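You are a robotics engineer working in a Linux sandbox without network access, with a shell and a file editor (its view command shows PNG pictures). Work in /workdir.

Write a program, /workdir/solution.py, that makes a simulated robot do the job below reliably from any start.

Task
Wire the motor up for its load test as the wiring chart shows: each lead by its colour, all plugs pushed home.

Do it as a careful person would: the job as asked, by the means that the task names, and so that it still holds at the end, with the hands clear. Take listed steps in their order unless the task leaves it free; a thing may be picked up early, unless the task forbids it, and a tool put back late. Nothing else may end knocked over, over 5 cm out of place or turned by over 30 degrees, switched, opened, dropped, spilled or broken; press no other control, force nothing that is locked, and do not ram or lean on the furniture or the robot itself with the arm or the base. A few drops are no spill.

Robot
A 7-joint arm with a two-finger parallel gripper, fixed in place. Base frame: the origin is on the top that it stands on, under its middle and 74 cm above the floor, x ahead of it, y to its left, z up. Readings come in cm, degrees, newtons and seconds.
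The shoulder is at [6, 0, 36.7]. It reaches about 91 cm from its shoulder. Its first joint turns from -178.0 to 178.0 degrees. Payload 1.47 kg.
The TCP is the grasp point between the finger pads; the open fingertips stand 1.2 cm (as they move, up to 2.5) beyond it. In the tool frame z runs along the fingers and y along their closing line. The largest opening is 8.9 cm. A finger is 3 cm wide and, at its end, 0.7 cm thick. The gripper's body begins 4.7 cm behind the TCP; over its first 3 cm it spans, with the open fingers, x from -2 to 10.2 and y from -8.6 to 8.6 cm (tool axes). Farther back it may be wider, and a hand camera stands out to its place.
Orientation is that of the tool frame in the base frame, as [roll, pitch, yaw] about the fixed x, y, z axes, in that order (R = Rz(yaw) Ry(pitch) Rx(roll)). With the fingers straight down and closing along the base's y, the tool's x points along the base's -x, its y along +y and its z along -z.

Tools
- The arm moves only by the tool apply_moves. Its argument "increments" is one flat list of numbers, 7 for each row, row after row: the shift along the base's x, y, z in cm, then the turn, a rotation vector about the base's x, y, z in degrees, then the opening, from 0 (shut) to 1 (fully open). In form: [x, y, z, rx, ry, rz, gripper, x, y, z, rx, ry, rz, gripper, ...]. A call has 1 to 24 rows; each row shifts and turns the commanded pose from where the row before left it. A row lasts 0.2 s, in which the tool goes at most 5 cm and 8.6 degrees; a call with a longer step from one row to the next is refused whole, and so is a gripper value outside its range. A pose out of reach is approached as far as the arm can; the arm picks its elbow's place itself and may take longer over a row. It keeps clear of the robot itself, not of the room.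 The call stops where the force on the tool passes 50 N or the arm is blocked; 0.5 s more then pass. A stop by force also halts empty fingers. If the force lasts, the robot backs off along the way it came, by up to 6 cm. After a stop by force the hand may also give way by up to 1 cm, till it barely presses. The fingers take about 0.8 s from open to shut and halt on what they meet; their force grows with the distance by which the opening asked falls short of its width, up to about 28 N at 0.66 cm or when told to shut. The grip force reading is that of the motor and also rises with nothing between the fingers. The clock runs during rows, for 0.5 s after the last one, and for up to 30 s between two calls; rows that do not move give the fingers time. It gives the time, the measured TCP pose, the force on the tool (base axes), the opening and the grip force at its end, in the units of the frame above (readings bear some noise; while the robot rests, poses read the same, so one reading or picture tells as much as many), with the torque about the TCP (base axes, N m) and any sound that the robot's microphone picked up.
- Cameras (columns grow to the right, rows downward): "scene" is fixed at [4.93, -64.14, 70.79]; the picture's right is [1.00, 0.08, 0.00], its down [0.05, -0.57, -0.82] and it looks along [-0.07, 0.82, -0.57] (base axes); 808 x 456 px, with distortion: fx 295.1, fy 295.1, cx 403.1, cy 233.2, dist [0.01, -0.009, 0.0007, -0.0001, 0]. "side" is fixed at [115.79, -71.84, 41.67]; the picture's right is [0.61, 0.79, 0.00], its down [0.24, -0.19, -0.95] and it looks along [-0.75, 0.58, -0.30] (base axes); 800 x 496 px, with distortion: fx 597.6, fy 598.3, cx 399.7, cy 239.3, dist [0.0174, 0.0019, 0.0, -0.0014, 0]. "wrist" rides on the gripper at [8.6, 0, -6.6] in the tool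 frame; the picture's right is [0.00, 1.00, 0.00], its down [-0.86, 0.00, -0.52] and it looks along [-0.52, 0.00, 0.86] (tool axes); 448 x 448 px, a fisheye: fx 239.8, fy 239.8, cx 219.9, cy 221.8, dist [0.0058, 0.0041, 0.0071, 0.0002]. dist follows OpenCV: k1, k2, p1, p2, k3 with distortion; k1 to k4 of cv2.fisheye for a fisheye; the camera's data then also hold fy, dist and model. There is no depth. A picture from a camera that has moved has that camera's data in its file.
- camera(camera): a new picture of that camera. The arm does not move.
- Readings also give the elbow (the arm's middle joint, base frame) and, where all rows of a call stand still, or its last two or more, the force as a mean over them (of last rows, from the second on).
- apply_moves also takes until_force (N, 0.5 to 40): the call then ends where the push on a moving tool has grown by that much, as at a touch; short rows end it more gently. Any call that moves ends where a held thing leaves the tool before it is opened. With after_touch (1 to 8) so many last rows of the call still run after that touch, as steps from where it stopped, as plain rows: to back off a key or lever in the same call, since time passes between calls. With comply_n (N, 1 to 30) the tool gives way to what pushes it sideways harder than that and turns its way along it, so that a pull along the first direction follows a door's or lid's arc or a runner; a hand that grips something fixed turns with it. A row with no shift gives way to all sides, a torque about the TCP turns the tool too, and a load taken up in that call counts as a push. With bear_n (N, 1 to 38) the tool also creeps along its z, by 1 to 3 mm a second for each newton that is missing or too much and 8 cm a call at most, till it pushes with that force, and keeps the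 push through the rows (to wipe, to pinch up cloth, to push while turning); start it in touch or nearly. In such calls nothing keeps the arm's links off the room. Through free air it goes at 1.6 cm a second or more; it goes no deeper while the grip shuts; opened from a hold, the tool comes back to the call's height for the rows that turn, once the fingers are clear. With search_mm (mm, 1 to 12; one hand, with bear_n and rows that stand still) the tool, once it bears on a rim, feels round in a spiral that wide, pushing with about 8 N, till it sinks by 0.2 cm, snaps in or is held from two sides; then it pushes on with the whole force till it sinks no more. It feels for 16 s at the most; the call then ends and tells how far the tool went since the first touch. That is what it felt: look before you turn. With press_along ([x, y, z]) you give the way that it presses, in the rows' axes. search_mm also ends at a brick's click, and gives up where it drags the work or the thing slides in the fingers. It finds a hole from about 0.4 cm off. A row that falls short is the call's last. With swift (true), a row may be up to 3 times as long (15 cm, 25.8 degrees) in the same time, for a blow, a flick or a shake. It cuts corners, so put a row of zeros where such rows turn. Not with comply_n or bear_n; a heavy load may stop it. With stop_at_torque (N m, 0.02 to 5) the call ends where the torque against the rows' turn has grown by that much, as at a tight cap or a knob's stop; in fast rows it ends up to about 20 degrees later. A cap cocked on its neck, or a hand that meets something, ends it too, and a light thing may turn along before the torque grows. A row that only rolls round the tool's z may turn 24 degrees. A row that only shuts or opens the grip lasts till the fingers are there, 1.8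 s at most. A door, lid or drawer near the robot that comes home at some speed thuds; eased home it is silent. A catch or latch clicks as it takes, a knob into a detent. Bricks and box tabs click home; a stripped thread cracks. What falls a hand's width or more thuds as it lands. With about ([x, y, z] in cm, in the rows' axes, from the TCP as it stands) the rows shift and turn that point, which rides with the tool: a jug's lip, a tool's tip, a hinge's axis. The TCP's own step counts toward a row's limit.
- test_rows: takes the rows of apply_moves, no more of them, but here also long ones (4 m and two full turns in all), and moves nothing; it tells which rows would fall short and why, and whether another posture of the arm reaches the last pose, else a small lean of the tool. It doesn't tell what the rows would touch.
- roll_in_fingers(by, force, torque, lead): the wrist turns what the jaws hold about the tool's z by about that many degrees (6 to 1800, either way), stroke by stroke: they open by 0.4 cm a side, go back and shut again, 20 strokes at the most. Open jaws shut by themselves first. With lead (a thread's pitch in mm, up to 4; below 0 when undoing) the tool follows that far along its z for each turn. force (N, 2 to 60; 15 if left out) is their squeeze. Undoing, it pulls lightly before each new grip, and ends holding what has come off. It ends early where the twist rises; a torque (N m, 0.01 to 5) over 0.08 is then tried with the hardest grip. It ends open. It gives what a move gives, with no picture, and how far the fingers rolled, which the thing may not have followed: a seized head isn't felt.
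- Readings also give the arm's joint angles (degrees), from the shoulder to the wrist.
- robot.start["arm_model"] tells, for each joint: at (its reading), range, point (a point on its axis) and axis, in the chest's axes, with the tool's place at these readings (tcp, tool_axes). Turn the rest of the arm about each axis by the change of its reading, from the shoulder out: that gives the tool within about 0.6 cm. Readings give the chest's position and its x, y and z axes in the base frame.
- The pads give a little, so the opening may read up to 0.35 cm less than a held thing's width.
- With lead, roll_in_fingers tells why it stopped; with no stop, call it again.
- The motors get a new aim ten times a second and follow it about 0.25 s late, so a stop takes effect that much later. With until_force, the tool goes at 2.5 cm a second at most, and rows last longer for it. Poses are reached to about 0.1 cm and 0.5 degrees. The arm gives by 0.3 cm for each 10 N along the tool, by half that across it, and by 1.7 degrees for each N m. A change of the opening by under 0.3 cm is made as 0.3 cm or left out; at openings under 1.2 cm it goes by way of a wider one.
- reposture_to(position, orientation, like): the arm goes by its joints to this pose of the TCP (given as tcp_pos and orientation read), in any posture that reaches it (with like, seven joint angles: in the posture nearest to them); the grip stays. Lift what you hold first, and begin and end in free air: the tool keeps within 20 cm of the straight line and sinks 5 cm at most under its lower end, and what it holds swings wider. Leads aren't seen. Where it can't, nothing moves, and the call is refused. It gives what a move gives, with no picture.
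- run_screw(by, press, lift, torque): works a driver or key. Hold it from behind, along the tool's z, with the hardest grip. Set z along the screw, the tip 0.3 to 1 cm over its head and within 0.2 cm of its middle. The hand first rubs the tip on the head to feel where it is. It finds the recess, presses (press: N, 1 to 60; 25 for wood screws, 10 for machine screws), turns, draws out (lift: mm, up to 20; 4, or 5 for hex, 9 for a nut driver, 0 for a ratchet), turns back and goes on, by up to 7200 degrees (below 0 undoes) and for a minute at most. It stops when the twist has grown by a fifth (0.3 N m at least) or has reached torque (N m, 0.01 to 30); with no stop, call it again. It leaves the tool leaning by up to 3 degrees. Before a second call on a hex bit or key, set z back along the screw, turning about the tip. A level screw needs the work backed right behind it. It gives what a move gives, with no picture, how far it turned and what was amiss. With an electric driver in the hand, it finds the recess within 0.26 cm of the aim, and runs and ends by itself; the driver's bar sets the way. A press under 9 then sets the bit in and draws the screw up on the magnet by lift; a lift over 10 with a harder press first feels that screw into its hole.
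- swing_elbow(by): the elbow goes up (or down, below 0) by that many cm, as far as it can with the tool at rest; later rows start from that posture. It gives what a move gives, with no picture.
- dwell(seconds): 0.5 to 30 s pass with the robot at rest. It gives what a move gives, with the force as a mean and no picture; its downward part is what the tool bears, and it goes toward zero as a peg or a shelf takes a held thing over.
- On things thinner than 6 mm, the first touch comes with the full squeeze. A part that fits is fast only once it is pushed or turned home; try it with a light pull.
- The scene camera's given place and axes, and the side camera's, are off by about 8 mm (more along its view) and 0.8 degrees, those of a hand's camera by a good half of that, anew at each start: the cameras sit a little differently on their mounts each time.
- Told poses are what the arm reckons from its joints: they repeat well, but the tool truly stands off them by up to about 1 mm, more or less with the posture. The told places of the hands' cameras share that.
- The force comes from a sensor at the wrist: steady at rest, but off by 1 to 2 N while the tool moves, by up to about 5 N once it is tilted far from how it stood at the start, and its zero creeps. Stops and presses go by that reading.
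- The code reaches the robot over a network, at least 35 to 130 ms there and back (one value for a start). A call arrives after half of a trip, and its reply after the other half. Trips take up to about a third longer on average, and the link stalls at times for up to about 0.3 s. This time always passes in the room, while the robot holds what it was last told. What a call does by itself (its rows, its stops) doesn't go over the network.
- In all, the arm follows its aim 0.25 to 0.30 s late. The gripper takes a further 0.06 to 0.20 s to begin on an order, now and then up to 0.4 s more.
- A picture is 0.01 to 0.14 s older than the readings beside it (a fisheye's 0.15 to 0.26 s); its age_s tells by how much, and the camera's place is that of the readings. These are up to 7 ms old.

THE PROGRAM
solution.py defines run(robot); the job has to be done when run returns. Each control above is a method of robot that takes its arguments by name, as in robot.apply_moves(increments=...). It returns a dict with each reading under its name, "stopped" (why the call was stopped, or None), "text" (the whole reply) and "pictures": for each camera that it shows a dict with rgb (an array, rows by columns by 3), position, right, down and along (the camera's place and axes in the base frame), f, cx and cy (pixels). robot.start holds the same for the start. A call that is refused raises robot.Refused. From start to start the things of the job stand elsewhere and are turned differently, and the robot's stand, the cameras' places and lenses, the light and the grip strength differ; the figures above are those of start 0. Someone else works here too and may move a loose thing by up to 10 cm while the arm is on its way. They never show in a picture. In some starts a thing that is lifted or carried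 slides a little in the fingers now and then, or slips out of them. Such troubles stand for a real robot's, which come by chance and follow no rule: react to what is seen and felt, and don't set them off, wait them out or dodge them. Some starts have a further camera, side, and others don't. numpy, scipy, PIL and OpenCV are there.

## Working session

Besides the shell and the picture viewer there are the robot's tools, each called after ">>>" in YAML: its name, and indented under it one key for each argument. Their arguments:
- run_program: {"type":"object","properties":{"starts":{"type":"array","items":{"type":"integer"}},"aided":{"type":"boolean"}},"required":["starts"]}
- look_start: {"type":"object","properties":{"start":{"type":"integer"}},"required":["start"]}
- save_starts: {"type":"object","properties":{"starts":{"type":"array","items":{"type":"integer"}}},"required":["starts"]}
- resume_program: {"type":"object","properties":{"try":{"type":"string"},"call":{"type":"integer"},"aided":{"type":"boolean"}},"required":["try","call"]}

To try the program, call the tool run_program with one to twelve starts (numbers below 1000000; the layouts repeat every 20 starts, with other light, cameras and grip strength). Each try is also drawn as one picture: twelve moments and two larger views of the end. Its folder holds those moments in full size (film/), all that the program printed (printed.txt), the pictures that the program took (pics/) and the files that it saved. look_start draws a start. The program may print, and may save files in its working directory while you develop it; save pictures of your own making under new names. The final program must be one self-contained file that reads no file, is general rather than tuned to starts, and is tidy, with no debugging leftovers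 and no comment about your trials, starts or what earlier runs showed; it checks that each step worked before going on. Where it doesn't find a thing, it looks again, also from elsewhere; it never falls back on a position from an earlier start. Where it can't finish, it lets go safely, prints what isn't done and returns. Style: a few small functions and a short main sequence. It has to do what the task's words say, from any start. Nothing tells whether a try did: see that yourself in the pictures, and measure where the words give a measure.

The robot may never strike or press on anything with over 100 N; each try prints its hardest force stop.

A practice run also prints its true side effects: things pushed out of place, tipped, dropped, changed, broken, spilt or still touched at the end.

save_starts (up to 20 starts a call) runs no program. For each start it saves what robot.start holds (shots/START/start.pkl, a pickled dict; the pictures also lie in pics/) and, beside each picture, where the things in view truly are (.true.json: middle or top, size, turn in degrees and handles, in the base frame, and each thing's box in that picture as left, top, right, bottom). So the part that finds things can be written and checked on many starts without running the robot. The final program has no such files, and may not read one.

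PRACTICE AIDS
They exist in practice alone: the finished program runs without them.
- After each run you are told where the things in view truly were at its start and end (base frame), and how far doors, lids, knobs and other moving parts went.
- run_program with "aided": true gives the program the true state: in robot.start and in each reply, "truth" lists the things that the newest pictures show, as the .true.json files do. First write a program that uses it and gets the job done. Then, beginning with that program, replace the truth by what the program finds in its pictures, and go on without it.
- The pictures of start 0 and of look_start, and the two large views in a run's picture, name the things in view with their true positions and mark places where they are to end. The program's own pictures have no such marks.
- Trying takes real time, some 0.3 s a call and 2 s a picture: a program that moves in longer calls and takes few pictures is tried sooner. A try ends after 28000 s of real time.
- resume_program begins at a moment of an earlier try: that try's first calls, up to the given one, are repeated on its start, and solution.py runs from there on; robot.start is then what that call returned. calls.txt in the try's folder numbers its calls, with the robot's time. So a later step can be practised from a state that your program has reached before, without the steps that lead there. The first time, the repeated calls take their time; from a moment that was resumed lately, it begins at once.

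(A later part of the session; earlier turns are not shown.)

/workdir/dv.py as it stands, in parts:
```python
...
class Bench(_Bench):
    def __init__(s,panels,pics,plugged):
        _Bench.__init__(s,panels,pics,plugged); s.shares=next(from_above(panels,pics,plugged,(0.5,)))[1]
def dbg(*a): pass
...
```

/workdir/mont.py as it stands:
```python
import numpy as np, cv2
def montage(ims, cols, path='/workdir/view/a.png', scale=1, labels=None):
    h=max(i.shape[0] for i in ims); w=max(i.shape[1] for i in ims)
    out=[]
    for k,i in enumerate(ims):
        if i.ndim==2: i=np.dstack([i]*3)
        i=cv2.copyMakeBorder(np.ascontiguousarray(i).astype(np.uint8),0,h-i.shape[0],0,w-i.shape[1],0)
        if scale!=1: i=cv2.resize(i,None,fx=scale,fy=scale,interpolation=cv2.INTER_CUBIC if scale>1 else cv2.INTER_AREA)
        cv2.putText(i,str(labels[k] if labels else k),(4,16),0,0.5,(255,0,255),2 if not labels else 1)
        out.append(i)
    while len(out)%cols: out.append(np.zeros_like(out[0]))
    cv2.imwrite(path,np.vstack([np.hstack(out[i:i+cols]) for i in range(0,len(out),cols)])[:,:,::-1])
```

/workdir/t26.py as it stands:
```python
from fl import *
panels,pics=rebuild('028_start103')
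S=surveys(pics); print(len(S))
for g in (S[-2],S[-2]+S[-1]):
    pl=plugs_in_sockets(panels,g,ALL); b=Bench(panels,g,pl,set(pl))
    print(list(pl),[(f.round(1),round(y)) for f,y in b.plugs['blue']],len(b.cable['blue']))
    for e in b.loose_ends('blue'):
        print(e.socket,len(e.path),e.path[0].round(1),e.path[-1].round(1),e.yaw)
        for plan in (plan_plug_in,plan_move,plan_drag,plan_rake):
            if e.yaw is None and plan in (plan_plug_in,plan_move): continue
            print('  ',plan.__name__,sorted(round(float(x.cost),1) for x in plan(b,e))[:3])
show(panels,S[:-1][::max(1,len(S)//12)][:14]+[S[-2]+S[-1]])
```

```bash
cd /workdir && cat parts/p1.py parts/p2.py
```

```text
"""Wires the motor for its load test: finds the sockets, then plugs in each lead as the chart shows.

Lengths are in cm, angles in degrees and forces in N. A yaw is the way that a plug's pin points.
"""
from collections import namedtuple
from contextlib import contextmanager, suppress
from itertools import product

import cv2
import numpy as np
from scipy import ndimage
from scipy.optimize import least_squares
from scipy.sparse import csgraph
from scipy.spatial import ConvexHull, cKDTree
from scipy.spatial.transform import Rotation
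from scipy.special import expit

# The wiring chart: each lead's left and right socket, the short leads first.
CHART = {
    "red": (("supply", "L"), ("meter", "IN")),
    "yellow": (("meter", "OUT"), ("motor", "L")),
    "blue": (("supply", "N"), ("motor", "N")),
    "green": (("supply", "E"), ("motor", "E")),
}
SOCKETS = [socket for pair in CHART.values() for socket in pair]
# The boxes from left to right: their width, and their sockets to the right of the panel's middle.
BOXES = {
    "supply": (16.0, {"E": -4.8, "N": 0.0, "L": 4.8}),
    "meter": (13.2, {"IN": -3.2, "OUT": 3.2}),
    "motor": (16.0, {"L": -4.8, "N": 0.0, "E": 4.8}),
}
SOCKET_Z = 4.2
BENCH_DEPTH = 28.0  # from the panels to the front edge
# The leads' colours against the bench's: the logarithms of red over green and of blue over green.
HUES = {"red": (1.58, 0.24), "yellow": (0.57, -1.3), "blue": (-0.24, 0.84), "green": (-0.66, -0.46)}
PLUG_WIDTH, PLUG_BODY, PLUG_PIN, PLUG_SLEEVE, CABLE_TOP = 1.3, 3.2, 1.6, 1.0, 0.38
HOME = 0.45  # a plug that seems to stand farther out of its socket is not home

UP = np.array([0.0, 0.0, 1.0])
SHOULDER = np.array([6.0, 0.0, 36.7])
STAND = (np.array([0, 5, 0]), np.eye(3), (15.2, 19.7, 11.2))  # its middle, axes and half sizes
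FLANGE, WRIST = 24.7, 7.6  # from the TCP back to the flange, and from there aside to the wrist
WRIST_RADIUS = 7.0
REACH, FOLDED, COLUMN = 63.3, 21.5, 9.5  # the shoulder's most to the wrist, least to the flange and to the hand
LEAST_TWIST = -25.0
FULL_GAP, FINGER_TIP, FINGER_HALF = 8.9, 2.5, 1.5
# The hand as blocks in the tool frame: x from and to, z from and to, half its width, and how that grows with the gap.
HAND = ((-1.5, 1.5, -0.5, 2.5, 0.7, 0.5), (-1.5, 1.5, -3.0, -1.0, 2.8, 0.5), (-2.0, 2.0, -6.0, -3.5, 5.3, 0.45),
        (-3.8, 3.8, -20.0, -7.5, 5.3, 0), (-5.6, -3.8, -12.0, -8.4, 2.5, 0), (3.8, 10.8, -12.0, -5.5, 1.8, 0))

TILT, RAKE_ROLL = 17.0, 42.0  # how the fingers lean to keep the hand off the panels
TRAVEL_Z, SURVEY_Z, CARRY_Z, GRIP_Z = 27.0, 20.0, 6.0, 0.1
PLUG_GAP, CABLE_GAP = 2.3, 1.6  # how far the fingers open for them
GRIP_BACK = 1.85  # from the front of a plug to the middle of the fingertips
CELL = 0.1  # the grain of the view from above
MOST_GRIPS = 70
# Where the pin feels for its socket: to the left of the aim, and above it.
POKES = ((0, 0), (0, 0.22), (-0.2, 0.11), (0, -0.22), (0.2, 0.11), (-0.2, -0.11), (0.2, -0.11))
# Places from which to look for the boxes: bearing and distance from the shoulder, and the camera's yaw.
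LOOKOUTS = ((-58, 42, 60), (-38, 52, 85), (-68, 55, 45), (-20, 50, 95), (-85, 42, 10), (15, 45, 130), (50, 45, 160))
# Places at which the bench is felt: to the right of the row's middle, and out from the panels.
TOUCHES = ((-17, 12), (-17, 21), (15, 20), (15, 12))
# Rounds of close views of a panel: from how far aside, out and up, and with what tilt and roll.
CLOSE_VIEWS = (((0, 12, 14, 10, 0), (-25, 9, 9, 25, 0), (30, 13, 12, 0, 15)), ((0, 14, 11, 17, 0), (15, 10, 16, 0, 0)))

# A loose end of a lead: its path runs from the plug on, and its anchor is the other plug if that is in.
End = namedtuple("End", "colour socket path yaw anchor")
# A way to take hold of an end, the function that uses it, and the pose in which the hand lets go.
Grip = namedtuple("Grip", "cost use end tcp axes gap target")


class Trouble(Exception):
    """A step did not work."""


@contextmanager
def reported():
    """Ends a block at its first trouble, and says what that was."""
    try:
        yield
    except Trouble as trouble:
        print("Trouble:", trouble)


# ---- Geometry

def heading(degrees):
    angle = np.radians(degrees)
    return np.stack([np.cos(angle), np.sin(angle), 0 * angle], -1)


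def bearing(vector):
    return np.degrees(np.arctan2(vector[..., 1], vector[..., 0]))


def wrap(degrees):
    return (degrees + 180) % 360 - 180


def at_height(point, z):
    return np.array([point[0], point[1], z])


def lattice(*values):
    return np.array(list(product(*values)), float)


def distances(things, points):
    """How far each point is from the nearest of the things, seen from above."""
    return cKDTree(np.vstack([np.reshape(things, (-1, 3)), [1000, 0, 0]])[:, :2]).query(points[..., :2])[0]


def twist(point, yaw):
    """The yaw against the way out from the shoulder, within the range that the wrist can turn through."""
    return (yaw - bearing(point - SHOULDER) - LEAST_TWIST) % 360 + LEAST_TWIST


def level_axes(yaw):
    """Columns: ahead, left and up."""
    return Rotation.from_euler("z", yaw, degrees=True).as_matrix()


def tool_axes(yaw, tilt=0.0, roll=0.0):
    """Fingers down, the camera behind them and looking along yaw; tilt leans the fingers ahead, roll to the left."""
    angles = np.stack(np.broadcast_arrays(yaw, roll, -tilt), -1)
    return Rotation.from_euler("ZXY", angles, degrees=True).as_matrix() * [-1, 1, -1]


def lean(position, axes):
    """The yaw, tilt and roll of a pose, the yaw counted as the wrist can turn."""
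    yaw, roll, pitch = Rotation.from_matrix(axes * [-1, 1, -1]).as_euler("ZXY", degrees=True)
    return np.array([bearing(position - SHOULDER) + twist(position, yaw), -pitch, roll])


def wrist_of(tcps, axes):
    """Where the wrist is for poses of the hand."""
    flanges = tcps - FLANGE * axes[..., 2]
    inward = np.cross(axes[..., 2], np.cross(SHOULDER - flanges, axes[..., 2]))
    return flanges + WRIST * inward / np.linalg.norm(inward, axis=-1, keepdims=True)


def reach_room(tcps, axes):
    """For poses of the hand, how many cm are to spare before the arm is stretched, folded or twisted too far."""
    stretch, turn = np.linalg.norm(wrist_of(tcps, axes) - SHOULDER, axis=-1), twist(tcps, bearing(-axes[..., 0]))
    fold = distances(SHOULDER, tcps - FLANGE * axes[..., 2])
    return np.min([REACH - stretch, fold - FOLDED, (turn - 6) / 10, (325 - turn) / 10], 0)


def tcp_over(tips, axes, height=0.0):
    """Where the TCP is when the shut fingertips stand that high over these points of the bench."""
    corner = FINGER_HALF * abs(axes[..., 2, :1]) + 0.7 * abs(axes[..., 2, 1:2])
    return tips * [1, 1, 0] - FINGER_TIP * axes[..., 2] + UP * (corner + height)


def plug_grip(fronts, yaws):
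    """The poses in which plugs that lie so are taken for plugging in; a plug's front is the face with the pin."""
    axes = tool_axes(yaws, TILT)
    return tcp_over(fronts - GRIP_BACK * heading(yaws), axes, GRIP_Z), axes


def held_plug(position, axes):
    """The front and axes of a plug that sits in the fingers as it was taken from the bare bench."""
    level = axes @ tool_axes(0, TILT).T
    return position + level @ (UP * PLUG_WIDTH / 2 - plug_grip(np.zeros(3), 0)[0]), level


# ---- The camera and the arm

class Picture:
    """A picture of the wrist camera; mount corrects its told place by a shift, a rotation vector and a rise."""

    def __init__(self, data, mount):
        self.data, self.rgb = data, data["rgb"].astype(np.float32)
        self.grey = self.rgb.mean(2)
        self.told = Rotation.from_matrix(np.column_stack([data["right"], data["down"], data["along"]])).as_matrix()
        self.centre, self.focus = np.array([data["cx"], data["cy"]]), np.array([data["f"], data["fy"]])
        self.angles = np.linspace(0, 2, 2000)
        self.radii = self.angles * np.polyval([*data["dist"][::-1], 1], self.angles ** 2)
        self.remount(mount)

    def remount(self, mount):
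        self.position = self.data["position"] + self.told @ mount[:3] + UP * mount[6]
        self.axes = self.told @ Rotation.from_rotvec(mount[3:6]).as_matrix()

    def project(self, points):
        local = (points - self.position) @ self.axes
        off = np.hypot(local[..., 0], local[..., 1]) + 1e-9
        radius = np.interp(np.arctan2(off, local[..., 2]), self.angles, self.radii)
        return self.centre + self.focus * local[..., :2] * (radius / off)[..., None]

    def on_level(self, pixels, z):
        """The points at height z that the pixels show."""
        flat = (pixels - self.centre) / self.focus
        radius = np.linalg.norm(flat, axis=-1, keepdims=True) + 1e-9
        angle = np.interp(radius, self.radii, self.angles)
        rays = np.concatenate([flat / radius * np.sin(angle), np.cos(angle)], -1) @ self.axes.T
        return self.position + rays * (z - self.position[2]) / np.minimum(rays[..., 2:], -1e-3)

    def sample(self, image, points):
        """The values of an image of this picture's size at these points; 0 outside."""
        pixels = self.project(points).astype(np.float32)
        values = cv2.remap(image, pixels.reshape(-1, points.shape[-2], 2), None, cv2.INTER_LINEAR)
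        return values.reshape(points.shape[:-1] + image.shape[2:])


class Arm:
    """Moves the robot and keeps its newest readings. Moves tell whether a touch that was asked for ended them."""

    def __init__(self, robot):
        self.robot, self.grip, self.heard = robot, 1.0, ""
        self.mount, self.bench_plane = np.zeros(7), np.zeros(3)
        self.note(robot.start)

    def levelled(self, told):
        """A told place, with its height counted from the bench."""
        return told - UP * (at_height(told, 1) @ self.bench_plane)

    def note(self, reply):
        self.reply, self.position, self.gap = reply, self.levelled(reply["tcp_pos"]), reply["finger_gap"]
        self.axes = Rotation.from_euler("xyz", reply["orientation"], degrees=True).as_matrix()
        self.heard += str(reply.get("heard", ""))
        stopped = reply.get("stopped")
        if stopped and "as was asked" not in stopped:
            raise Trouble("the arm was " + stopped)

    def look(self):
        self.note(self.robot.dwell(seconds=0.5))
        data = self.robot.camera(camera="wrist")["pictures"]["wrist"]
        return Picture({**data, "position": self.levelled(data["position"])}, self.mount)

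    def rows(self, steps, hold=0, **options):
        """Runs steps of (shift, turn), then holds still for some rows."""
        steps = [*steps] + [np.zeros(6)] * hold
        for first in range(0, len(steps), 24):
            flat = [float(value) for step in steps[first:first + 24] for value in (*step, self.grip)]
            try:
                self.note(self.robot.apply_moves(increments=flat, **options))
            except self.robot.Refused as refusal:
                raise Trouble(f"a move was refused: {refusal}") from refusal
            if self.reply["stopped"]:
                return True
        return False

    def shift(self, by, stride=4.0, **options):
        count = int(np.linalg.norm(by) / stride) + 1
        return self.rows([np.r_[by, 0, 0, 0] / count] * count, **options)

    def set_gap(self, gap):
        self.grip = gap / FULL_GAP
        self.rows([], hold=3)

    def go(self, position, axes, stride=4.0, **options):
        """Goes straight to the pose, turning the way that the wrist allows."""
        start, end = lean(self.position, self.axes), lean(position, axes)
        by_joints = bearing(self.position - SHOULDER) + 180 - self.reply["joint angles"][6]
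        start[0] += 360 * round((by_joints - start[0]) / 360)
        count = int(max(np.linalg.norm(position - self.position) / stride, abs(end - start).sum() / 8)) + 1
        frames = Rotation.from_matrix(tool_axes(*np.linspace(start, end, count + 1).T))
        turns = (frames[1:] * frames[:-1].inv()).as_rotvec(degrees=True)
        return self.rows([np.r_[(position - self.position) / count, turn] for turn in turns], **options)

    def reposture(self, position, axes):
        """Takes up a posture with the elbow on top, well clear of the robot's body, and goes on to the pose."""
        turn, radius = bearing(position - SHOULDER), max(distances(SHOULDER, position), 36)
        place, yaw = at_height(SHOULDER + radius * heading(turn), position[2]), lean(position, axes)[0]
        like = np.array([turn, 1.8 * (radius - 38), 0, 221 - 2 * radius, 0, 45, min(180 + turn - yaw, 170)])
        angles = Rotation.from_matrix(axes).as_euler("xyz", degrees=True)
        with suppress(self.robot.Refused):
            self.note(self.robot.reposture_to(position=place.tolist(), orientation=angles.tolist(), like=like.tolist()))
        if np.linalg.norm(self.position - position) > 1 or abs(self.axes - axes).max() > 0.05:
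            self.go(position, axes)

    def travel(self, position, axes, height=TRAVEL_Z):
        """Goes to the pose by way of a safe height."""
        if self.position[2] < height - 0.5 and self.shift(UP * (height - self.position[2]), until_force=10):
            raise Trouble("the hand met something on its way up")
        above = at_height(position, max(self.position[2], position[2]))
        self.reposture(above, axes)
        if above[2] > position[2] + 0.5 and self.go(position, axes, until_force=8):
            raise Trouble("the hand met something on its way down")


# ---- Finding the boxes

class Panel:
    """The front of a box: its middle on the bench, and the yaw in which plugs go in."""

    def __init__(self, name, x, y, yaw):
        self.width, self.sockets = BOXES[name]
        self.middle, self.yaw, self.axes = np.array([x, y, 0.0]), yaw, level_axes(yaw)

    def point(self, right, z, out=0.0):
        return self.middle + np.stack(np.broadcast_arrays(-out, -right, z), -1) @ self.axes.T

    def socket(self, label):
        return self.point(self.sockets[label], SOCKET_Z)


def hole_of(panels, socket):
    return panels[socket[0]].socket(socket[1])


def panel_guesses(picture, name):
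    """Rows of score, x, y, yaw: dark spots spaced as the box's sockets, on a light face over a darker bench."""
    grey = cv2.GaussianBlur(picture.grey, (0, 0), 0.8)
    depth = cv2.morphologyEx(grey, cv2.MORPH_BLACKHAT, np.ones((11, 11))) / (grey + 30)
    depth = cv2.GaussianBlur(depth, (0, 0), 1.2)
    peaks = np.argwhere((depth == ndimage.maximum_filter(depth, 3)) & (depth > 0.08))
    spots = picture.on_level(peaks[:, ::-1], SOCKET_Z)
    spots = spots[np.linalg.norm(spots - picture.position, axis=1) < 75]
    if not len(spots):
        return np.zeros((0, 4))
    rights = np.array(list(BOXES[name][1].values()))
    dark = [(0, -r - d, 0) for r in rights for d in (-0.4, 0, 0.4)]
    light = [(0, -r - d, z) for r in rights for d, z in ((-1.9, 0), (1.9, 0), (-1.9, 2), (1.9, 2), (0, -1.9))]
    bench = [(out, -r, -SOCKET_Z) for r in rights for out in (0, -1.5, -3)]
    guesses = []
    for yaw in range(0, 360, 3):
        axes = level_axes(yaw)
        middles = spots + axes[:, 1] * rights[0]
        darks, lights, benches = (picture.sample(grey, middles[:, None] + np.array(points) @ axes.T)
                                  for points in (dark, light, bench))
        darkest = darks.reshape(len(spots), -1, 3).mean(2).max(1)
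        score = (lights.min(1) - np.maximum(darkest, np.median(benches, 1))) / (lights.mean(1) + 30)
        facing = (middles - picture.position) @ axes[:, 0] > 8
        guesses.append(np.column_stack([score, middles[:, :2], 0 * score + yaw])[facing & (score > 0.05)])
    return np.vstack(guesses)


def pick_panels(pictures):
    """The best three guesses that stand in a row as the boxes do, or None."""
    triples, pairs = (np.vstack([panel_guesses(p, name) for p in pictures]) for name in ("supply", "meter"))
    triples = triples[np.argsort(-triples[:, 0])[:150]]
    best, found = 0, None
    for supply, motor in product(triples, triples):
        along = motor[1:3] - supply[1:3]
        yaw = bearing(along) + 90
        if not 32 < np.linalg.norm(along) < 46 or max(abs(wrap(supply[3] - yaw)), abs(wrap(motor[3] - yaw))) > 25:
            continue
        between = np.linalg.norm(pairs[:, 1:3] - supply[1:3] - along / 2, axis=1) < 6
        meters = pairs[between & (abs(wrap(pairs[:, 3] - yaw)) < 25)]
        if len(meters) and supply[0] + motor[0] + meters[:, 0].max() > best:
            meter = meters[meters[:, 0].argmax()]
            best, found = supply[0] + motor[0] + meter[0], (supply, meter, motor)
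    return found and {name: Panel(name, *guess[1:]) for name, guess in zip(BOXES, found)}


def find_ring(picture, panel, label, reach):
    """The pixel of a socket's middle, sought within reach of where it should be; None if it isn't plain."""
    cell = 0.04
    small, large = np.arange(-28, 29) * cell, np.arange(-28 - int(reach / cell), 29 + int(reach / cell)) * cell
    radius = np.hypot(*np.meshgrid(small, small))
    ring = ((radius > 0.87) | ((radius > 0.21) & (radius < 0.52))).astype(np.float32)
    right, z = np.meshgrid(panel.sockets[label] + large, SOCKET_Z + large)
    match = cv2.matchTemplate(picture.sample(picture.grey, panel.point(right, z)),
                              cv2.GaussianBlur(ring, (0, 0), 1.5), cv2.TM_CCOEFF_NORMED)
    row, column = np.unravel_index(match.argmax(), match.shape)
    if match.max() < 0.75 or not (0 < row < len(match) - 1 and 0 < column < len(match) - 1):
        return None
    fine = [cell * (a - c) / (2 * (a - 2 * b + c))
            for a, b, c in (match[row, column - 1:column + 2], match[row - 1:row + 2, column])]
    return picture.project(panel.point(right[0, column + 28] + fine[0], z[row + 28, 0] + fine[1]))


def fit_panels(panels, pictures, mount, reach):
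    """Fits the panels and the camera's mount to the sockets in the pictures; also tells which were seen."""
    seen = [(picture, name, label, find_ring(picture, panel, label, reach))
            for picture in pictures for name, panel in panels.items() for label in panel.sockets
            if np.linalg.norm(panel.socket(label) - picture.position) < 36]
    seen = [sight for sight in seen if sight[3] is not None]
    guess = np.r_[mount, np.ravel([[*panel.middle[:2], panel.yaw] for panel in panels.values()])]

    def unpack(values):
        for picture in pictures:
            picture.remount(values[:7])
        return {name: Panel(name, *place) for name, place in zip(panels, values[7:].reshape(-1, 3))}

    def errors(values):
        fitted = unpack(values)
        misses = [picture.project(fitted[name].socket(label)) - pixel for picture, name, label, pixel in seen]
        return np.concatenate([*misses, values[:7] * [1, 1, 1, 50, 50, 50, 1], (values - guess)[7:] * 0.01,
                               wrap(np.diff(values[9::3])) * 0.5])

    values = least_squares(errors, guess, loss="soft_l1", f_scale=0.5, x_scale="jac").x
    good = np.linalg.norm(errors(values)[:2 * len(seen)].reshape(-1, 2), axis=1) < 1.5
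    return unpack(values), values[:7], [sight[1:3] for sight, ok in zip(seen, good) if ok]


def feel_bench(arm, panels):
    """Touches the bare bench between the leads, so that the arm can count its heights from there."""
    row, axes, touches = panels["meter"], tool_axes(panels["meter"].yaw), []
    arm.set_gap(0)
    for right, out in TOUCHES:
        arm.travel(row.point(right, 14, out), axes)
        bench = Bench(panels, [arm.look()], {})
        spots = tcp_over(row.point(right, 0, out) + lattice(range(-3, 4), range(-3, 4), [0]), axes)
        leads = np.vstack(list(bench.cable.values()))
        spot = spots[np.minimum(distances(leads, spots) - 2, 3 * bench.arm_room(spots, axes, 0)).argmax()]
        if not arm.go(spot + 2 * UP, axes, until_force=5) and arm.shift(-4 * UP, stride=0.15, until_force=3):
            touches.append(arm.position - FINGER_TIP * UP)
        arm.shift(CARRY_Z * UP)
    arm.set_gap(FULL_GAP)
    if len(touches) < 3:
        raise Trouble("the bench was not felt")
    touches = np.array(touches)
    arm.bench_plane += np.linalg.lstsq(touches * [1, 1, 0] + UP, touches[:, 2], rcond=None)[0]


def measure_panels(arm, panels):
    """Sets the panels' places and the camera's mount right by close views, until each socket has been seen twice."""
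    pictures, mount = [], arm.mount
    for views in CLOSE_VIEWS:
        for panel, (turn, out, z, tilt, roll) in product(panels.values(), views):
            place = panel.point(-0.8 * out * np.tan(np.radians(turn)), z, out)
            arm.travel(place, tool_axes(panel.yaw - turn, tilt, roll))
            pictures.append(arm.look())
        for reach in (2.2, 0.6):
            panels, mount, seen = fit_panels(panels, pictures, mount, reach)
        if all(seen.count(socket) >= 2 for socket in SOCKETS):
            arm.mount = mount
            return panels
    raise Trouble("the sockets were not seen clearly")


def find_panels(arm):
    """Looks round from high up until the boxes are found and measured."""
    pictures = []
    for turn, radius, yaw in LOOKOUTS:
        with reported():
            arm.travel(at_height(SHOULDER + radius * heading(turn), 40), tool_axes(yaw, 10), height=47)
            pictures.append(arm.look())
            panels = pick_panels(pictures)
            if panels:
                feel_bench(arm, panels)
                return measure_panels(arm, panels)
    raise Trouble("the three boxes were not found")
```

```bash
cd /workdir && cat parts/p3.py
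```

```text
# ---- Seeing the leads

def colour_shares(picture, row):
    """For each lead's colour, how much of it each pixel shows (0 to 1), judged against the bench's colour."""
    bench = picture.sample(picture.rgb, row.point(np.linspace(-50, 45, 60), 0, np.linspace(3, 26, 20)[:, None]))
    logs = np.log((cv2.GaussianBlur(picture.rgb, (0, 0), 0.6) + 5) / (np.median(bench[bench.min(2) > 8], 0) + 5))
    chroma = logs[..., ::2] - logs[..., 1:2]
    shares = {}
    for colour, hue in HUES.items():
        along, across = np.moveaxis(chroma @ np.array([[hue[0], hue[1]], [hue[1], -hue[0]]]) / np.dot(hue, hue), -1, 0)
        shares[colour] = np.clip(along - 2 * np.maximum(abs(across) - 0.25, 0), 0, 1).astype(np.float32)
    return shares


def plug_parts(front, axes):
    """The corners of a plug's body and of its sleeve."""
    circle, back = heading(np.arange(0, 360, 22.5))[:, [2, 0, 1]], np.array([-1, 0, 0])
    square = np.sign(circle) * abs(circle) ** 0.65 * PLUG_WIDTH / 2
    body = np.vstack([square, square + (PLUG_BODY - 0.2) * back, 0.75 * square + PLUG_BODY * back])
    sleeve = np.vstack([0.36 * circle + PLUG_BODY * back, 0.24 * circle + (PLUG_BODY + PLUG_SLEEVE) * back])
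    return front + body @ axes.T, front + sleeve @ axes.T


def outside(picture, corners, pixels):
    """How far the pixels lie outside the outline of a convex thing."""
    sides = ConvexHull(picture.project(corners)).equations
    return (pixels @ sides[:, :2].T + sides[:, 2]).max(-1)


def fit_plug(picture, row, colour, front, axes, slack):
    """Fits a plug's outline to its colour: the shift ahead, left and up, the yaw and the pitch; and the misfit."""
    shares = colour_shares(picture, row)
    covered = np.max([shares[name] for name in shares if name != colour], 0) > 0.4
    light = shares[colour] * cv2.GaussianBlur(picture.rgb, (0, 0), 0.6).max(2)
    filled = light / np.maximum(ndimage.maximum_filter(light, 7), 1)
    filled *= ndimage.maximum_filter(shares[colour], 3) > 0.35

    def parts(values):
        turn = Rotation.from_euler("ZY", [values[3], -values[4]], degrees=True).as_matrix()
        return plug_parts(front + axes @ values[:3], axes @ turn)

    def errors(values):
        distance = np.min([outside(picture, part, pixels) for part in parts(values)], 0)
        return np.r_[expit(-distance / blur) - seen, values / slack]

    values = np.zeros(5)
    for margin, blur in ((14, 2.0), (5, 0.7)):
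        pixels = np.argwhere(~covered)[:, ::-1]
        pixels = pixels[outside(picture, parts(values)[0], pixels) < margin]
        seen = np.clip(filled[pixels[:, 1], pixels[:, 0]] * 1.6 - 0.3, 0, 1)
        values = least_squares(errors, values, x_scale=slack, max_nfev=25).x
    return values, (errors(values) ** 2).sum() / (seen.sum() + 1)


def find_plugs(points, own, others):
    """The front and yaw of each loose plug in a mask of its colour, the largest first."""
    disc = cv2.getStructuringElement(cv2.MORPH_ELLIPSE, (9, 9))
    labels, count = ndimage.label(ndimage.binary_opening(own | (others & ndimage.binary_closing(own, disc)), disc))
    plugs = []
    for blob in sorted((points[labels == n + 1] for n in range(count)), key=len, reverse=True):
        middle, axis = blob.mean(0), np.linalg.svd(blob - blob.mean(0), full_matrices=False)[2][0]
        near = points[own] - middle
        along = near[np.linalg.norm(near, axis=1) < 4.5] @ axis
        axis = -axis * np.sign(along[abs(along) > 2].sum() + 1e-9)
        if len(blob) * CELL ** 2 > 2.2:
            plugs.append((at_height(middle + axis * (PLUG_BODY / 2 + 0.1), PLUG_WIDTH / 2), bearing(axis)))
    return plugs


def trace(points, start):
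    """The middle line of a lead, in steps of half a cm from start to its farthest seen point."""
    points = np.vstack([at_height(start, points[0, 2]), points[::3]])
    tree = cKDTree(points)
    links = tree.sparse_distance_matrix(tree, 6.0, output_type="coo_matrix").tocsr()
    before = csgraph.dijkstra(links.power(1.5), indices=0, return_predecessors=True)[1]
    lengths = csgraph.dijkstra(csgraph.reconstruct_path(links, before), indices=0)
    chain = [np.where(np.isfinite(lengths), lengths, 0).argmax()]
    while chain[-1]:
        chain.append(before[chain[-1]])
    line = np.array([points[near].mean(0) for near in tree.query_ball_point(points[chain[::-1]], 0.7)])
    line[0] = points[0]
    way = np.r_[0, np.linalg.norm(np.diff(line, axis=0), axis=1).cumsum()]
    return np.column_stack([np.interp(np.arange(0, way[-1] + 0.01, 0.5), way, values) for values in line.T])


def from_above(panels, pictures, plugged, heights):
    """For each height, the points of a level grid before the boxes and the colours' shares there."""
    row, layers = panels["meter"], []
    for picture in pictures:
        layers.append(np.dstack(list(colour_shares(picture, row).values())))
        pixels = np.indices(picture.grey.shape).T[..., ::-1].transpose(1, 0, 2)
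        for socket in plugged:
            layers[-1][outside(picture, plug_parts(hole_of(panels, socket), row.axes)[0], pixels) < 3] = 0
    for z in heights:
        points = row.point(np.arange(-56, 52, CELL), z, np.arange(0.6, BENCH_DEPTH, CELL)[:, None])
        costs = []
        for picture in pictures:
            x, y = np.moveaxis(picture.project(points) - picture.centre, -1, 0)
            cost = np.where((abs(x) > 215) | (y < -215) | (np.hypot(x, y) > 255), 100, np.where(y > 45, 3, 1))
            costs.append(cost * np.linalg.norm(points - picture.position, axis=2))
        shares = np.array([picture.sample(layer, points) for picture, layer in zip(pictures, layers)])
        yield points, np.take_along_axis(shares, np.argmin(costs, 0)[None, ..., None], 0)[0]


def plugs_in_sockets(panels, pictures, tried):
    """For each socket that has been tried and now holds its plug, how far that stands short of home."""
    found = {}
    for colour, socket in sorted({grip.end[:2] for grip in tried if grip.use is plug_in}):
        hole, axes = hole_of(panels, socket), panels[socket[0]].axes
        picture = min(pictures, key=lambda picture: np.linalg.norm(picture.position - hole))
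        values, misfit = fit_plug(picture, panels["meter"], colour, hole, axes, [2, 0.05, 0.02, 3, 1])
        body = hole - np.linspace(1.7, 2.8, 6)[:, None] * axes[:, 0]
        shown = picture.sample(colour_shares(picture, panels["meter"])[colour], body).max()
        if shown > 0.5 and misfit < 0.4 and -values[0] < PLUG_PIN:
            found[socket] = -values[0]
    return found


class Bench:
    """The leads in front of the boxes, and the room that the hand has among them."""

    def __init__(self, panels, pictures, plugged, snapped=()):
        self.panels, self.row, self.plugged = panels, panels["meter"], plugged
        self.missing = [socket for socket in SOCKETS if socket not in snapped or plugged.get(socket, np.inf) > HOME]
        (points, shares), (high_points, high_shares) = from_above(panels, pictures, plugged, (0.5, 3.5))
        self.cable, self.plugs, self.raised = {}, {}, {}
        for index, colour in enumerate(HUES):
            labels = ndimage.label(shares[..., index] > 0.4, np.ones((3, 3)))[0]
            self.cable[colour] = points[(labels > 0) & (np.bincount(labels.ravel())[labels] > 25)]
            self.plugs[colour] = find_plugs(points, shares[..., index] > 0.5, shares.max(2) > 0.3)
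            high = high_points[high_shares[..., index] > 0.5]
            holes = [hole_of(panels, socket) for socket in CHART[colour] if socket in plugged]
            self.raised[colour] = high[distances(holes, high) < (13 if len(holes) == 2 else 10)]

    def out(self, points):
        """How far the points are in front of the panels."""
        return (self.row.middle - points) @ self.row.axes[:, 0]

    def loose_ends(self, colour):
        """The lead's ends that are still to be plugged in; yaw is None where the plug is out of sight."""
        free, cable = [socket for socket in CHART[colour] if socket not in self.plugged], self.cable[colour]
        if not free or len(cable) < 50:
            return []
        anchor = next((hole_of(self.panels, socket) - 4.2 * self.row.axes[:, 0]
                       for socket in CHART[colour] if socket in self.plugged), None)
        found = [(trace(cable, front), yaw) for front, yaw in self.plugs[colour][:len(free)]]
        if len(found) < len(free):
            first = found[0][0][0] if found else cable[0] if anchor is None else anchor
            found.append((trace(cable, trace(cable, first)[-1]), None))
        return [End(colour, free[0 if (path[0] - path[-1]) @ self.row.axes[:, 1] > 0 else -1], path, yaw, anchor)
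                for path, yaw in found]

    def flat_things(self, end):
        """Points on the other leads."""
        return np.vstack([points for colour, points in self.cable.items() if colour != end.colour])

    def tall_things(self, end):
        """Points on the other plugs, and on the other leads where they hang from their sockets."""
        plugs = [front - np.linspace(-1, 4.5, 8)[:, None] * heading(yaw) for colour in HUES for front, yaw in
                 self.plugs[colour] if colour != end.colour or np.linalg.norm(front - end.path[0]) > 2]
        return np.vstack(plugs + [points for colour, points in self.raised.items() if colour != end.colour])

    def clearance(self, points):
        """How far the points are from the boxes, the plugs in them and the robot's stand."""
        blocks = [(box.point(0, 0, -10), box.axes, (10.3, box.width / 2 + 0.3, 16)) for box in self.panels.values()]
        blocks += [(self.row.point(0, 0, -11), self.row.axes, (10.3, 29, 16)), STAND]
        blocks += [(hole_of(self.panels, socket), self.row.axes, (6, 1.2, 1.2)) for socket in self.plugged]
        return np.min([(abs((points - middle) @ frame) - half).max(-1) for middle, frame, half in blocks], 0)

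    def arm_room(self, tcps, axes, gap):
        """For poses of the hand, how many cm are to spare round it and the wrist, and in the arm's reach."""
        hand = np.vstack([lattice(np.linspace(x0, x1, 4), np.linspace(-1, 1, 7) * (half + growth * gap), (z0, z1))
                          for x0, x1, z0, z1, half, growth in HAND])
        points = tcps[..., None, :] + hand @ np.swapaxes(axes, -1, -2)
        return np.min([self.clearance(points).min(-1), self.clearance(wrist_of(tcps, axes)) - WRIST_RADIUS,
                       distances(SHOULDER, points).min(-1) - COLUMN, reach_room(tcps, axes)], 0)

    def finger_room(self, end, tcps, axes, gap):
        """For grips on a lead, how many cm are to spare between the open fingertips and the other leads."""
        sole = lattice(np.linspace(-1.4, 1.4, 5), np.linspace(-1, 1, 7) * (gap / 2 + 0.35), [FINGER_TIP])
        points = tcps[..., None, :] + sole @ np.swapaxes(axes, -1, -2)
        flat = np.where(points[..., 2] > CABLE_TOP, np.inf, distances(self.flat_things(end), points) - 0.15)
        return np.minimum(flat, distances(self.tall_things(end), points) - 1.2).min(-1)
```

```bash
cd /workdir && cat parts/p4.py
```

```text
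# ---- Choosing what to do next

def crowding(bench, end, tcp, axes, gap):
    """The cost of a grip for what else the fingers would meet there: other leads, or a loop of the same one."""
    beside = tcp + lattice((-1.2, 0, 1.2), (-gap / 2 - 0.4, gap / 2 + 0.4), [FINGER_TIP]) @ axes.T
    rooms = [bench.finger_room(end, tcp, axes, gap), distances(bench.cable[end.colour], beside).min() - 0.15]
    if gap == PLUG_GAP:
        rooms.append(distances(bench.flat_things(end), end.path[1:6]).min() - 0.35)
    elif end.anchor is not None:
        rooms.append((distances(end.anchor, tcp) - 7) / 10)
    return 0 if min(rooms) > 0 else 13 - 5 * min(rooms)


def within_leash(end, spot, places):
    """Whether a spot of the lead can be brought to these places while its other end stays in its socket."""
    if end.anchor is None:
        return np.full(len(places), True)
    leash = max(np.linalg.norm(end.path[spot] - end.anchor), (len(end.path) - spot) / 2 - 7)
    return np.linalg.norm(places - end.anchor, axis=1) < leash


def cable_spots(end):
    """The places along a lead's path that are bare cable."""
    return range(12, min(len(end.path) - (11 if end.anchor is None else 3), 70))


def clear_spots(bench, end):
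    """Fronts, yaws and costs of the places near its socket where a plug could be laid and then taken well."""
    hole = hole_of(bench.panels, end.socket) * [1, 1, 0]
    grid = lattice(range(-21, -4, 2), range(-18, 19, 2), range(-60, 91, 30))
    fronts, yaws = hole + (grid * [1, 1, 0]) @ bench.row.axes.T, bench.row.yaw + grid[:, 2]
    poses = plug_grip(fronts, yaws)
    bodies = fronts[:, None] - np.linspace(-1.5, 4.5, 7)[:, None] * heading(yaws)[:, None]
    room = np.min([bench.arm_room(*poses, PLUG_GAP) - 0.5, bench.finger_room(end, *poses, PLUG_GAP),
                   distances(bench.flat_things(end), bodies).min(1) - 0.3,
                   distances(bench.raised[end.colour], bodies).min(1) - 2.5], 0)
    behind = end.path[min(30, len(end.path) - 1)]
    bend = abs(wrap(yaws - bearing(fronts - behind))) + abs(wrap(yaws - end.yaw)) / 2
    slack = np.maximum(distances(behind, end.path[0]) - distances(behind, fronts) - 3, 0)
    costs = (2 * np.maximum(1.2 - room, 0) + 0.003 * bend + 0.2 * slack + 0.02 * distances(end.path[0], fronts)
             + 0.02 * distances(hole, fronts) + 50 * ~within_leash(end, 0, fronts))
    best = np.argsort(costs)[:200]
    return fronts[best], yaws[best], costs[best]


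def plan_plug_in(bench, end):
    """The grip with which a plug goes straight from where it lies into its socket."""
    tcp, axes = plug_grip(end.path[0], end.yaw)
    if bench.arm_room(tcp, axes, PLUG_GAP) > 0 and lean(tcp, axes)[0] - bench.row.yaw < 170:
        yield Grip(crowding(bench, end, tcp, axes, PLUG_GAP), plug_in, end, tcp, axes, PLUG_GAP, None)


def plan_move(bench, end):
    """Grips that take a plug to a clear spot: upright and above the cables round it, or leaning for more reach."""
    fronts, yaws, costs = clear_spots(bench, end)
    turns = wrap(yaws - end.yaw)
    for yaw, tilt in product((end.yaw, end.yaw + 180), (0, 20, -20, -35)):
        axes = tool_axes(yaw, tilt)
        tips = end.path[0] - PLUG_BODY / 2 * heading(end.yaw) + 1.9 * axes[:, 2]
        tcp = tcp_over(tips, axes, GRIP_Z if tilt else CABLE_TOP + 0.02)
        if bench.arm_room(tcp, axes, PLUG_GAP) < 0:
            continue
        targets = fronts + level_axes(turns[:, None]) @ (tcp - end.path[0] * [1, 1, 0])
        fine = (abs(turns) < 150) & (abs(twist(targets, yaw + turns) - twist(tcp, yaw) - turns) < 90)
        for share, lift in ((0.25, CARRY_Z), (0.5, CARRY_Z), (0.75, CARRY_Z), (1, 0)):
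            way = tcp + share * (targets - tcp) + lift * UP
            fine &= bench.arm_room(way, tool_axes(yaw + share * turns, tilt), PLUG_GAP) > 0
        if fine.any():
            best = fine.argmax()
            yield Grip(costs[best] + 0.01 * abs(tilt) + crowding(bench, end, tcp, axes, PLUG_GAP), move, end,
                       tcp, axes, PLUG_GAP, (targets[best], tool_axes(yaw + turns[best], tilt)))


def plan_drag(bench, end):
    """Pulls on the cable, which make the plug trail along to where the hand can get at it."""
    pulls, angles = lattice(range(4, 19, 2), range(-105, 106, 15)).T
    for spot, flip in product(cable_spots(end)[::3], (0, 180)):
        point, yaw = end.path[spot], bearing(end.path[spot - 3] - end.path[spot + 3]) + flip
        tcp, axes = tcp_over(point, tool_axes(yaw)), tool_axes(yaw)
        if bench.arm_room(tcp, axes, CABLE_GAP) < 0:
            continue
        length = np.linalg.norm(end.path[0] - point) + (3 if end.yaw is None else 0)
        ways = bearing(point - end.path[0]) + angles
        targets = tcp + pulls[:, None] * heading(ways)
        yaws = ways + 180 - 2 * np.degrees(np.arctan(np.tan(np.radians(angles / 2)) * np.exp(-pulls / max(length, 4))))
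        plugs = targets + (length - PLUG_BODY / 2) * heading(yaws)
        fine = (bench.arm_room(targets, tool_axes(yaws + flip), CABLE_GAP) > 0) & within_leash(end, spot, targets)
        fine &= (abs(twist(targets, yaws + flip) - twist(tcp, yaw)) < 150) & (bench.out(targets) < BENCH_DEPTH - 6)
        room = np.min([bench.out(plugs) - 9, 23 - abs(distances(SHOULDER, plugs) - 50),
                       distances(end.path[3], plugs) - 5, distances(bench.tall_things(end), plugs) - 4], 0)
        way = distances(bench.tall_things(end), np.linspace(tcp, targets, 9)[1:]).min(0) - 2.5
        costs = 0.08 * pulls + 0.1 * length + 0.005 * abs(angles) + np.maximum(-room, 0) / 2 + np.maximum(-way, 0)
        if fine.any():
            best = np.where(fine, costs, np.inf).argmin()
            yield Grip(costs[best] + crowding(bench, end, tcp, axes, CABLE_GAP), drag, end, tcp, axes, CABLE_GAP,
                       (targets[best], tool_axes(yaws[best] + flip)))


def plan_rake(bench, end):
    """Strokes of the shut fingers, set down behind the cable, that bring a lead away from the panels."""
    ahead = bench.row.axes[:, 0]
    for spot, behind, tilt in product(cable_spots(end), (1.35, 0.9), (0, -20)):
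        axes, out = tool_axes(bench.row.yaw + 90, tilt, -RAKE_ROLL), bench.out(end.path[spot])
        tcp = tcp_over(end.path[spot] + behind * ahead, axes)
        target = tcp - (10 - out) * ahead
        if out < 7 and bench.arm_room(tcp, axes, 0) > -0.15 and bench.arm_room(target, axes, 0) > 0:
            cost = 0.06 * spot + 5 * (1.35 - behind) + 0.05 * abs(tilt) + crowding(bench, end, tcp, axes, 0)
            yield Grip(cost, rake, end, tcp, axes, 0, (target, axes))


def home_pose(panels, socket):
    """The hand's pose with its plug home; it rolls about the pin where the arm would be stretched or folded."""
    options = (tool_axes(panels[socket[0]].yaw, TILT, roll) for roll in (0, 7, -7))
    poses = [(hole_of(panels, socket) - held_plug(np.zeros(3), axes)[0], axes) for axes in options]
    return max(poses, key=lambda pose: min(reach_room(*pose), 0.5))


def unplug_grip(bench, end, socket):
    """The grip that takes a plug out of its socket and lays it on the open bench."""
    (home, axes), ahead = home_pose(bench.panels, socket), bench.row.axes[:, 0]
    target = plug_grip(hole_of(bench.panels, socket) - 14 * ahead, bench.row.yaw)
    return Grip(0, unplug, end, home - bench.plugged[socket] * ahead, axes, PLUG_GAP, target)


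def plan_unplug(bench, end):
    """The last resort: the lead's other plug comes out again and draws the lead away from the panels."""
    return [unplug_grip(bench, end, socket) for socket in CHART[end.colour] if socket in bench.plugged]


def best_grip(bench, end, tried):
    """The simplest way to get on with an end, or None; a grip costs more each time that its like has been tried."""
    plans = ((0, plan_plug_in), (3, plan_move), (7, plan_drag), (8.5, plan_rake), (30, plan_unplug))
    grips = []
    for effort, plan in plans[2 * (end.yaw is None):]:
        for grip in plan(bench, end) if all(effort < known.cost for known in grips) else ():
            earlier = [old.tcp for old in tried if old.use is grip.use and old.end[:2] == end[:2]]
            repeats = sum(5 if distances(grip.tcp, tcp) < 2.5 else 1 for tcp in earlier)
            grips.append(grip._replace(cost=effort + grip.cost + repeats))
    return min(grips, key=lambda grip: grip.cost, default=None)


def turn_of(bench, grip):
    """The lowest goes first: plugs that are hard to get at, before other leads hem them in; then the short leads."""
    end, rank = grip.end, list(CHART).index(grip.end.colour)
    if grip.cost > 7:
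        return grip.cost + rank - 20
    # A plug waits for the other one of its lead if it would come to hang over that.
    apart = distances(end.path[-1], hole_of(bench.panels, end.socket)) if end.anchor is None else 20
    return grip.cost + 5 * rank + 0.6 * max(17 - apart, 0) + 0.01 * apart


def choose_grip(bench, tried):
    """What to do next, or None. A plug that is in its socket but not home comes out for a fresh try."""
    for socket in bench.missing:
        if socket in bench.plugged and sum(old.use is unplug and old.end.socket == socket for old in tried) < 3:
            return unplug_grip(bench, End(None, socket, None, None, None), socket)
    grips = [best_grip(bench, end, tried) for colour in CHART for end in bench.loose_ends(colour)]
    return min(filter(None, grips), key=lambda grip: turn_of(bench, grip), default=None)


# ---- Handling the leads

def aim(bench, picture, grip):
    """The pose of a grip, set right by a close picture."""
    end, tcp, axes = grip.end, None, grip.axes
    if grip.gap == PLUG_GAP:
        front, level = at_height(end.path[0], PLUG_WIDTH / 2), level_axes(end.yaw)
        values, misfit = fit_plug(picture, bench.row, end.colour, front, level, [1, 1, 0.001, 20, 0.01])
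        if misfit < 0.25:
            turn = level_axes(values[3])
            tcp, axes = front + level @ values[:3] + turn @ (grip.tcp - front), turn @ axes
    else:
        cable = Bench(bench.panels, [picture], bench.plugged).cable[end.colour]
        part = cable[distances(grip.tcp, cable) < 1.6]
        if len(part) > 50:
            tcp = at_height(part.mean(0), grip.tcp[2])
    if tcp is None or bench.arm_room(tcp, axes, grip.gap) < -0.7:
        raise Trouble(f"the {end.colour} lead does not lie as it seemed to")
    return tcp, axes


def come_down(arm, tcp, axes):
    if not arm.go(tcp + 1.5 * UP, axes, until_force=5):
        arm.go(tcp, axes, stride=0.2, until_force=3)
    if np.linalg.norm(arm.position - tcp) > 0.35:
        raise Trouble("the fingers did not get all the way down")


def shut(arm, gap):
    """Shuts the fingers and checks that they hold a plug, or a cable, as the gap suits."""
    arm.set_gap(0)
    if not (1.1 < arm.gap < 2.0 if gap == PLUG_GAP else 0.1 < arm.gap < 1.0):
        arm.set_gap(gap)
        raise Trouble("the fingers missed the lead")


def take(arm, bench, grip):
    arm.set_gap(grip.gap)
    arm.travel(grip.tcp + CARRY_Z * UP, grip.axes)
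    come_down(arm, *aim(bench, arm.look(), grip))
    shut(arm, grip.gap)


def carry(arm, position, axes, force=7):
    if arm.go(position, axes, until_force=force):
        raise Trouble("the lead is caught")


def lay_down(arm, tcp, axes):
    """Sets the held plug on the bench and opens the fingers."""
    carry(arm, tcp + CARRY_Z * UP, axes)
    if not arm.go(tcp + 1.5 * UP, axes, until_force=5):
        arm.go(tcp, axes, stride=0.2, until_force=2)
    arm.set_gap(PLUG_GAP)


def move(arm, bench, grip):
    take(arm, bench, grip)
    carry(arm, arm.position + CARRY_Z * UP, arm.axes)
    lay_down(arm, *grip.target)


def drag(arm, bench, grip):
    """Pulls the cable, then goes back a little, off any other cable that the fingers have pushed along."""
    take(arm, bench, grip)
    target, axes = grip.target
    carry(arm, arm.position + 2 * UP, grip.axes)
    carry(arm, target + 2 * UP, axes)
    carry(arm, arm.position + 1.5 * heading(bearing(grip.tcp - target)), axes)


def rake(arm, bench, grip):
    """Sets the shut fingers down between the cable and the panel, and draws them out just over the bench."""
    arm.set_gap(0)
    arm.travel(grip.tcp + CARRY_Z * UP - 2 * bench.row.axes[:, 0], grip.axes)
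    come_down(arm, grip.tcp + 0.05 * UP, grip.axes)
    carry(arm, arm.position + 0.12 * UP, grip.axes)
    carry(arm, at_height(grip.target[0], arm.position[2]), grip.axes, force=14)
    carry(arm, arm.position + UP + bench.row.axes[:, 0], grip.axes)


def unplug(arm, bench, grip):
    arm.set_gap(grip.gap)
    arm.travel(grip.tcp + CARRY_Z * UP, grip.axes)
    come_down(arm, grip.tcp, grip.axes)
    shut(arm, grip.gap)
    arm.shift(-4 * bench.row.axes[:, 0], stride=0.4)
    lay_down(arm, *grip.target)


def press_in(arm, hole, ahead, pin):
    """Pushes the pin at the hole, giving way to the side, and tells how deep it seems; backs off unless it snapped."""
    arm.rows([], hold=3)
    start, rest, rest_torque = arm.position, np.array(arm.reply["mean force"]), np.array(arm.reply["ft_torque"])
    force, moment, arm.heard = np.zeros(3), np.zeros(3), ""
    for _ in range(24):
        push = -force @ ahead
        step = (-push / 26 if "snap" in arm.heard else 0.3) * ahead + 0.03 * (force + push * ahead)
        turn = np.clip(8 * (moment - (moment @ ahead) * ahead), -1.5, 1.5)
        arm.rows([np.r_[step, turn]], hold=2, about=(hole - arm.position).tolist())
        force = arm.reply["mean force"] - rest
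        moment = arm.reply["ft_torque"] - rest_torque - np.cross(hole + 0.4 * ahead - arm.position, force) / 100
        depth = (arm.position + arm.axes @ pin - hole) @ ahead
        if "snap" in arm.heard:
            if -force @ ahead < 5:
                break
        elif -force @ ahead > np.interp(depth, (0.15, 0.6), (9, 28)) or depth > PLUG_PIN + 0.8:
            break
    if "snap" not in arm.heard:
        arm.shift(((start - arm.position) @ ahead + force @ ahead / 12) * ahead, stride=0.6)
    return depth


def insert(arm, bench, end):
    """Sees how the plug sits in the fingers, then feels for the socket until the plug snaps home."""
    hole, frame = hole_of(bench.panels, end.socket), bench.panels[end.socket[0]].axes
    picture, (front, level), ahead = arm.look(), held_plug(arm.position, arm.axes), frame[:, 0]
    (_, left, up, _, pitch), misfit = fit_plug(picture, bench.row, end.colour, front, level, [0.002, 0.3, 1, 0.01, 20])
    # The picture tells the height less well than the fingers do, so a small rise counts only in part.
    rise = up - 0.65 * np.clip(up, -0.3, 0.3) + PLUG_PIN * np.radians(pitch)
    if misfit > 0.25 or abs(rise) > 0.7 or not -12 < pitch < 9:
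        return False
    pin = (front + level @ [PLUG_PIN, 0.85 * left, rise] - arm.position) @ arm.axes
    # The pin starts a degree up, as the arm gives by that much under the push.
    axes = tool_axes(bearing(ahead), TILT + 1 - min(0.6 * pitch, 4), lean(arm.position, arm.axes)[2])
    for aside, above in POKES:
        carry(arm, hole + frame @ [-0.5, aside, above] - axes @ pin, axes)
        slid_back = press_in(arm, hole, ahead, pin) > PLUG_PIN + 0.6
        if slid_back or "snap" in arm.heard:
            break
    return "snap" in arm.heard


def plug_in(arm, bench, grip):
    """Carries a plug to its socket and pushes it home; if it won't go, lays it down for a fresh grip."""
    end, ahead = grip.end, bench.row.axes[:, 0]
    home, axes = home_pose(bench.panels, end.socket)
    take(arm, bench, grip)
    carry(arm, arm.position + CARRY_Z * UP, arm.axes)
    carry(arm, arm.position - max(9 - bench.out(arm.position), 0) * ahead, arm.axes)
    carry(arm, home - 7 * ahead + 3 * UP, axes)
    carry(arm, home - 3 * ahead, axes)
    if insert(arm, bench, end):
        arm.set_gap(PLUG_GAP)
        arm.shift(-0.5 * ahead)
        return
    fronts, yaws, _ = clear_spots(bench, end)
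    carry(arm, home - 7 * ahead + 3 * UP, axes)
    lay_down(arm, *plug_grip(fronts[0], yaws[0]))
    raise Trouble(f"the {end.colour} plug did not go in")


def let_go(arm):
    """Lays down what the fingers hold and lifts the hand; if a cable hangs on it, goes back and gives that slack."""
    if arm.grip == 0 and arm.gap > 0.1:
        arm.shift(UP * (tcp_over(arm.position, arm.axes, 0.2)[2] - arm.position[2]), stride=0.4, until_force=3)
        arm.set_gap(PLUG_GAP if arm.gap > 1 else CABLE_GAP)
    low, axes = arm.position + 1.5 * UP, arm.axes
    for _ in range(4):
        if not arm.shift(UP * max(TRAVEL_Z - arm.position[2], 0.1), until_force=5):
            return
        pull = np.array(arm.reply["contact_force"])
        arm.go(low, axes, until_force=8)
        low = arm.position + 3 * heading(bearing(pull - arm.reply["contact_force"]))
        arm.go(low, axes, until_force=5)
    raise Trouble("the hand is caught in a lead")


# ---- The job

def survey(arm, row, out):
    """Pictures from above, taken along the row of boxes and that far in front of it."""
    pictures = []
    for place in sorted(row.point(np.array([-23, -1, 20]), SURVEY_Z, out), key=lambda p: distances(arm.position, p)):
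        while distances(SHOULDER, place) < 25:
            place = place - 0.5 * row.axes[:, 1]
        arm.travel(place, tool_axes(row.yaw, -10), SURVEY_Z if pictures else TRAVEL_Z)
        pictures.append(arm.look())
    return pictures


def look_over(arm, panels, tried, snapped):
    """The bench as it is now and the next grip; looks from more places if a plug is missing and no grip is seen."""
    pictures = []
    for out in (4.5, 12):
        pictures += survey(arm, panels["meter"], out)
        bench = Bench(panels, pictures, plugs_in_sockets(panels, pictures, tried), snapped)
        grip = choose_grip(bench, tried)
        if grip or not bench.missing:
            break
    return bench, grip


def wire_up(arm, panels):
    """Looks and takes the next grip until there is none; gives the sockets in which no plug is home."""
    tried, snapped, missing = [], set(), SOCKETS
    for grips_left in range(MOST_GRIPS, -1, -1):
        with reported():
            bench, grip = look_over(arm, panels, tried, snapped)
            missing = bench.missing
            if not grip or not grips_left:
                break
            tried.append(grip)
            snapped.discard(grip.end.socket)
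            grip.use(arm, bench, grip)
            if grip.use is plug_in:
                snapped.add(grip.end.socket)
        with reported():
            let_go(arm)
    return missing


def run(robot):
    arm, missing = Arm(robot), SOCKETS
    with reported():
        panels = find_panels(arm)
        missing = wire_up(arm, panels)
        arm.travel(panels["meter"].point(0, 30, 15), tool_axes(panels["meter"].yaw))
    for box, label in missing:
        print(f"Not done: no plug is home in socket {label} of the {box}.")
    if not missing:
        print("All eight plugs are home.")
```

```bash
cd /workdir && sed -i 's/def __init__(s,panels,pics,plugged):/def __init__(s,panels,pics,plugged,*a):/; s/_Bench.__init__(s,panels,pics,plugged);/_Bench.__init__(s,panels,pics,plugged,*a);/' dv.py && time python t26.py; cat runs/028_start103/printed.txt
```

```text
22
[('motor', 'E'), ('supply', 'E'), ('meter', 'IN'), ('supply', 'L'), ('meter', 'OUT'), ('motor', 'L')] [(array([ 52.4, -59.3,   0.6]), 36)] 2924
('motor', 'N') 21 [ 52.4 -59.3   0.5] [ 44.6 -65.3   0.5] 36.33523667895443
   plan_plug_in []
   plan_move []
   plan_drag []
   plan_rake []
('supply', 'N') 21 [ 44.6 -65.3   0.5] [ 52.2 -59.2   0.5] None
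   plan_drag []
   plan_rake []
[('motor', 'E'), ('supply', 'E'), ('meter', 'IN'), ('supply', 'L'), ('meter', 'OUT'), ('motor', 'L')] [(array([ 52.5, -59.3,   0.6]), 35)] 2898
('motor', 'N') 22 [ 52.5 -59.3   0.5] [ 44.5 -65.4   0.5] 34.92734051379504
   plan_plug_in []
   plan_move []
   plan_drag []
   plan_rake []
('supply', 'N') 21 [ 44.5 -65.4   0.5] [ 52.  -59.2   0.5] None
   plan_drag []
   plan_rake []
Trouble: the red plug did not go in
Not done: no plug is home in socket N of the supply.
Not done: no plug is home in socket N of the motor.
real	1m43.002s
user	2m9.697s
sys	0m1.447s
```

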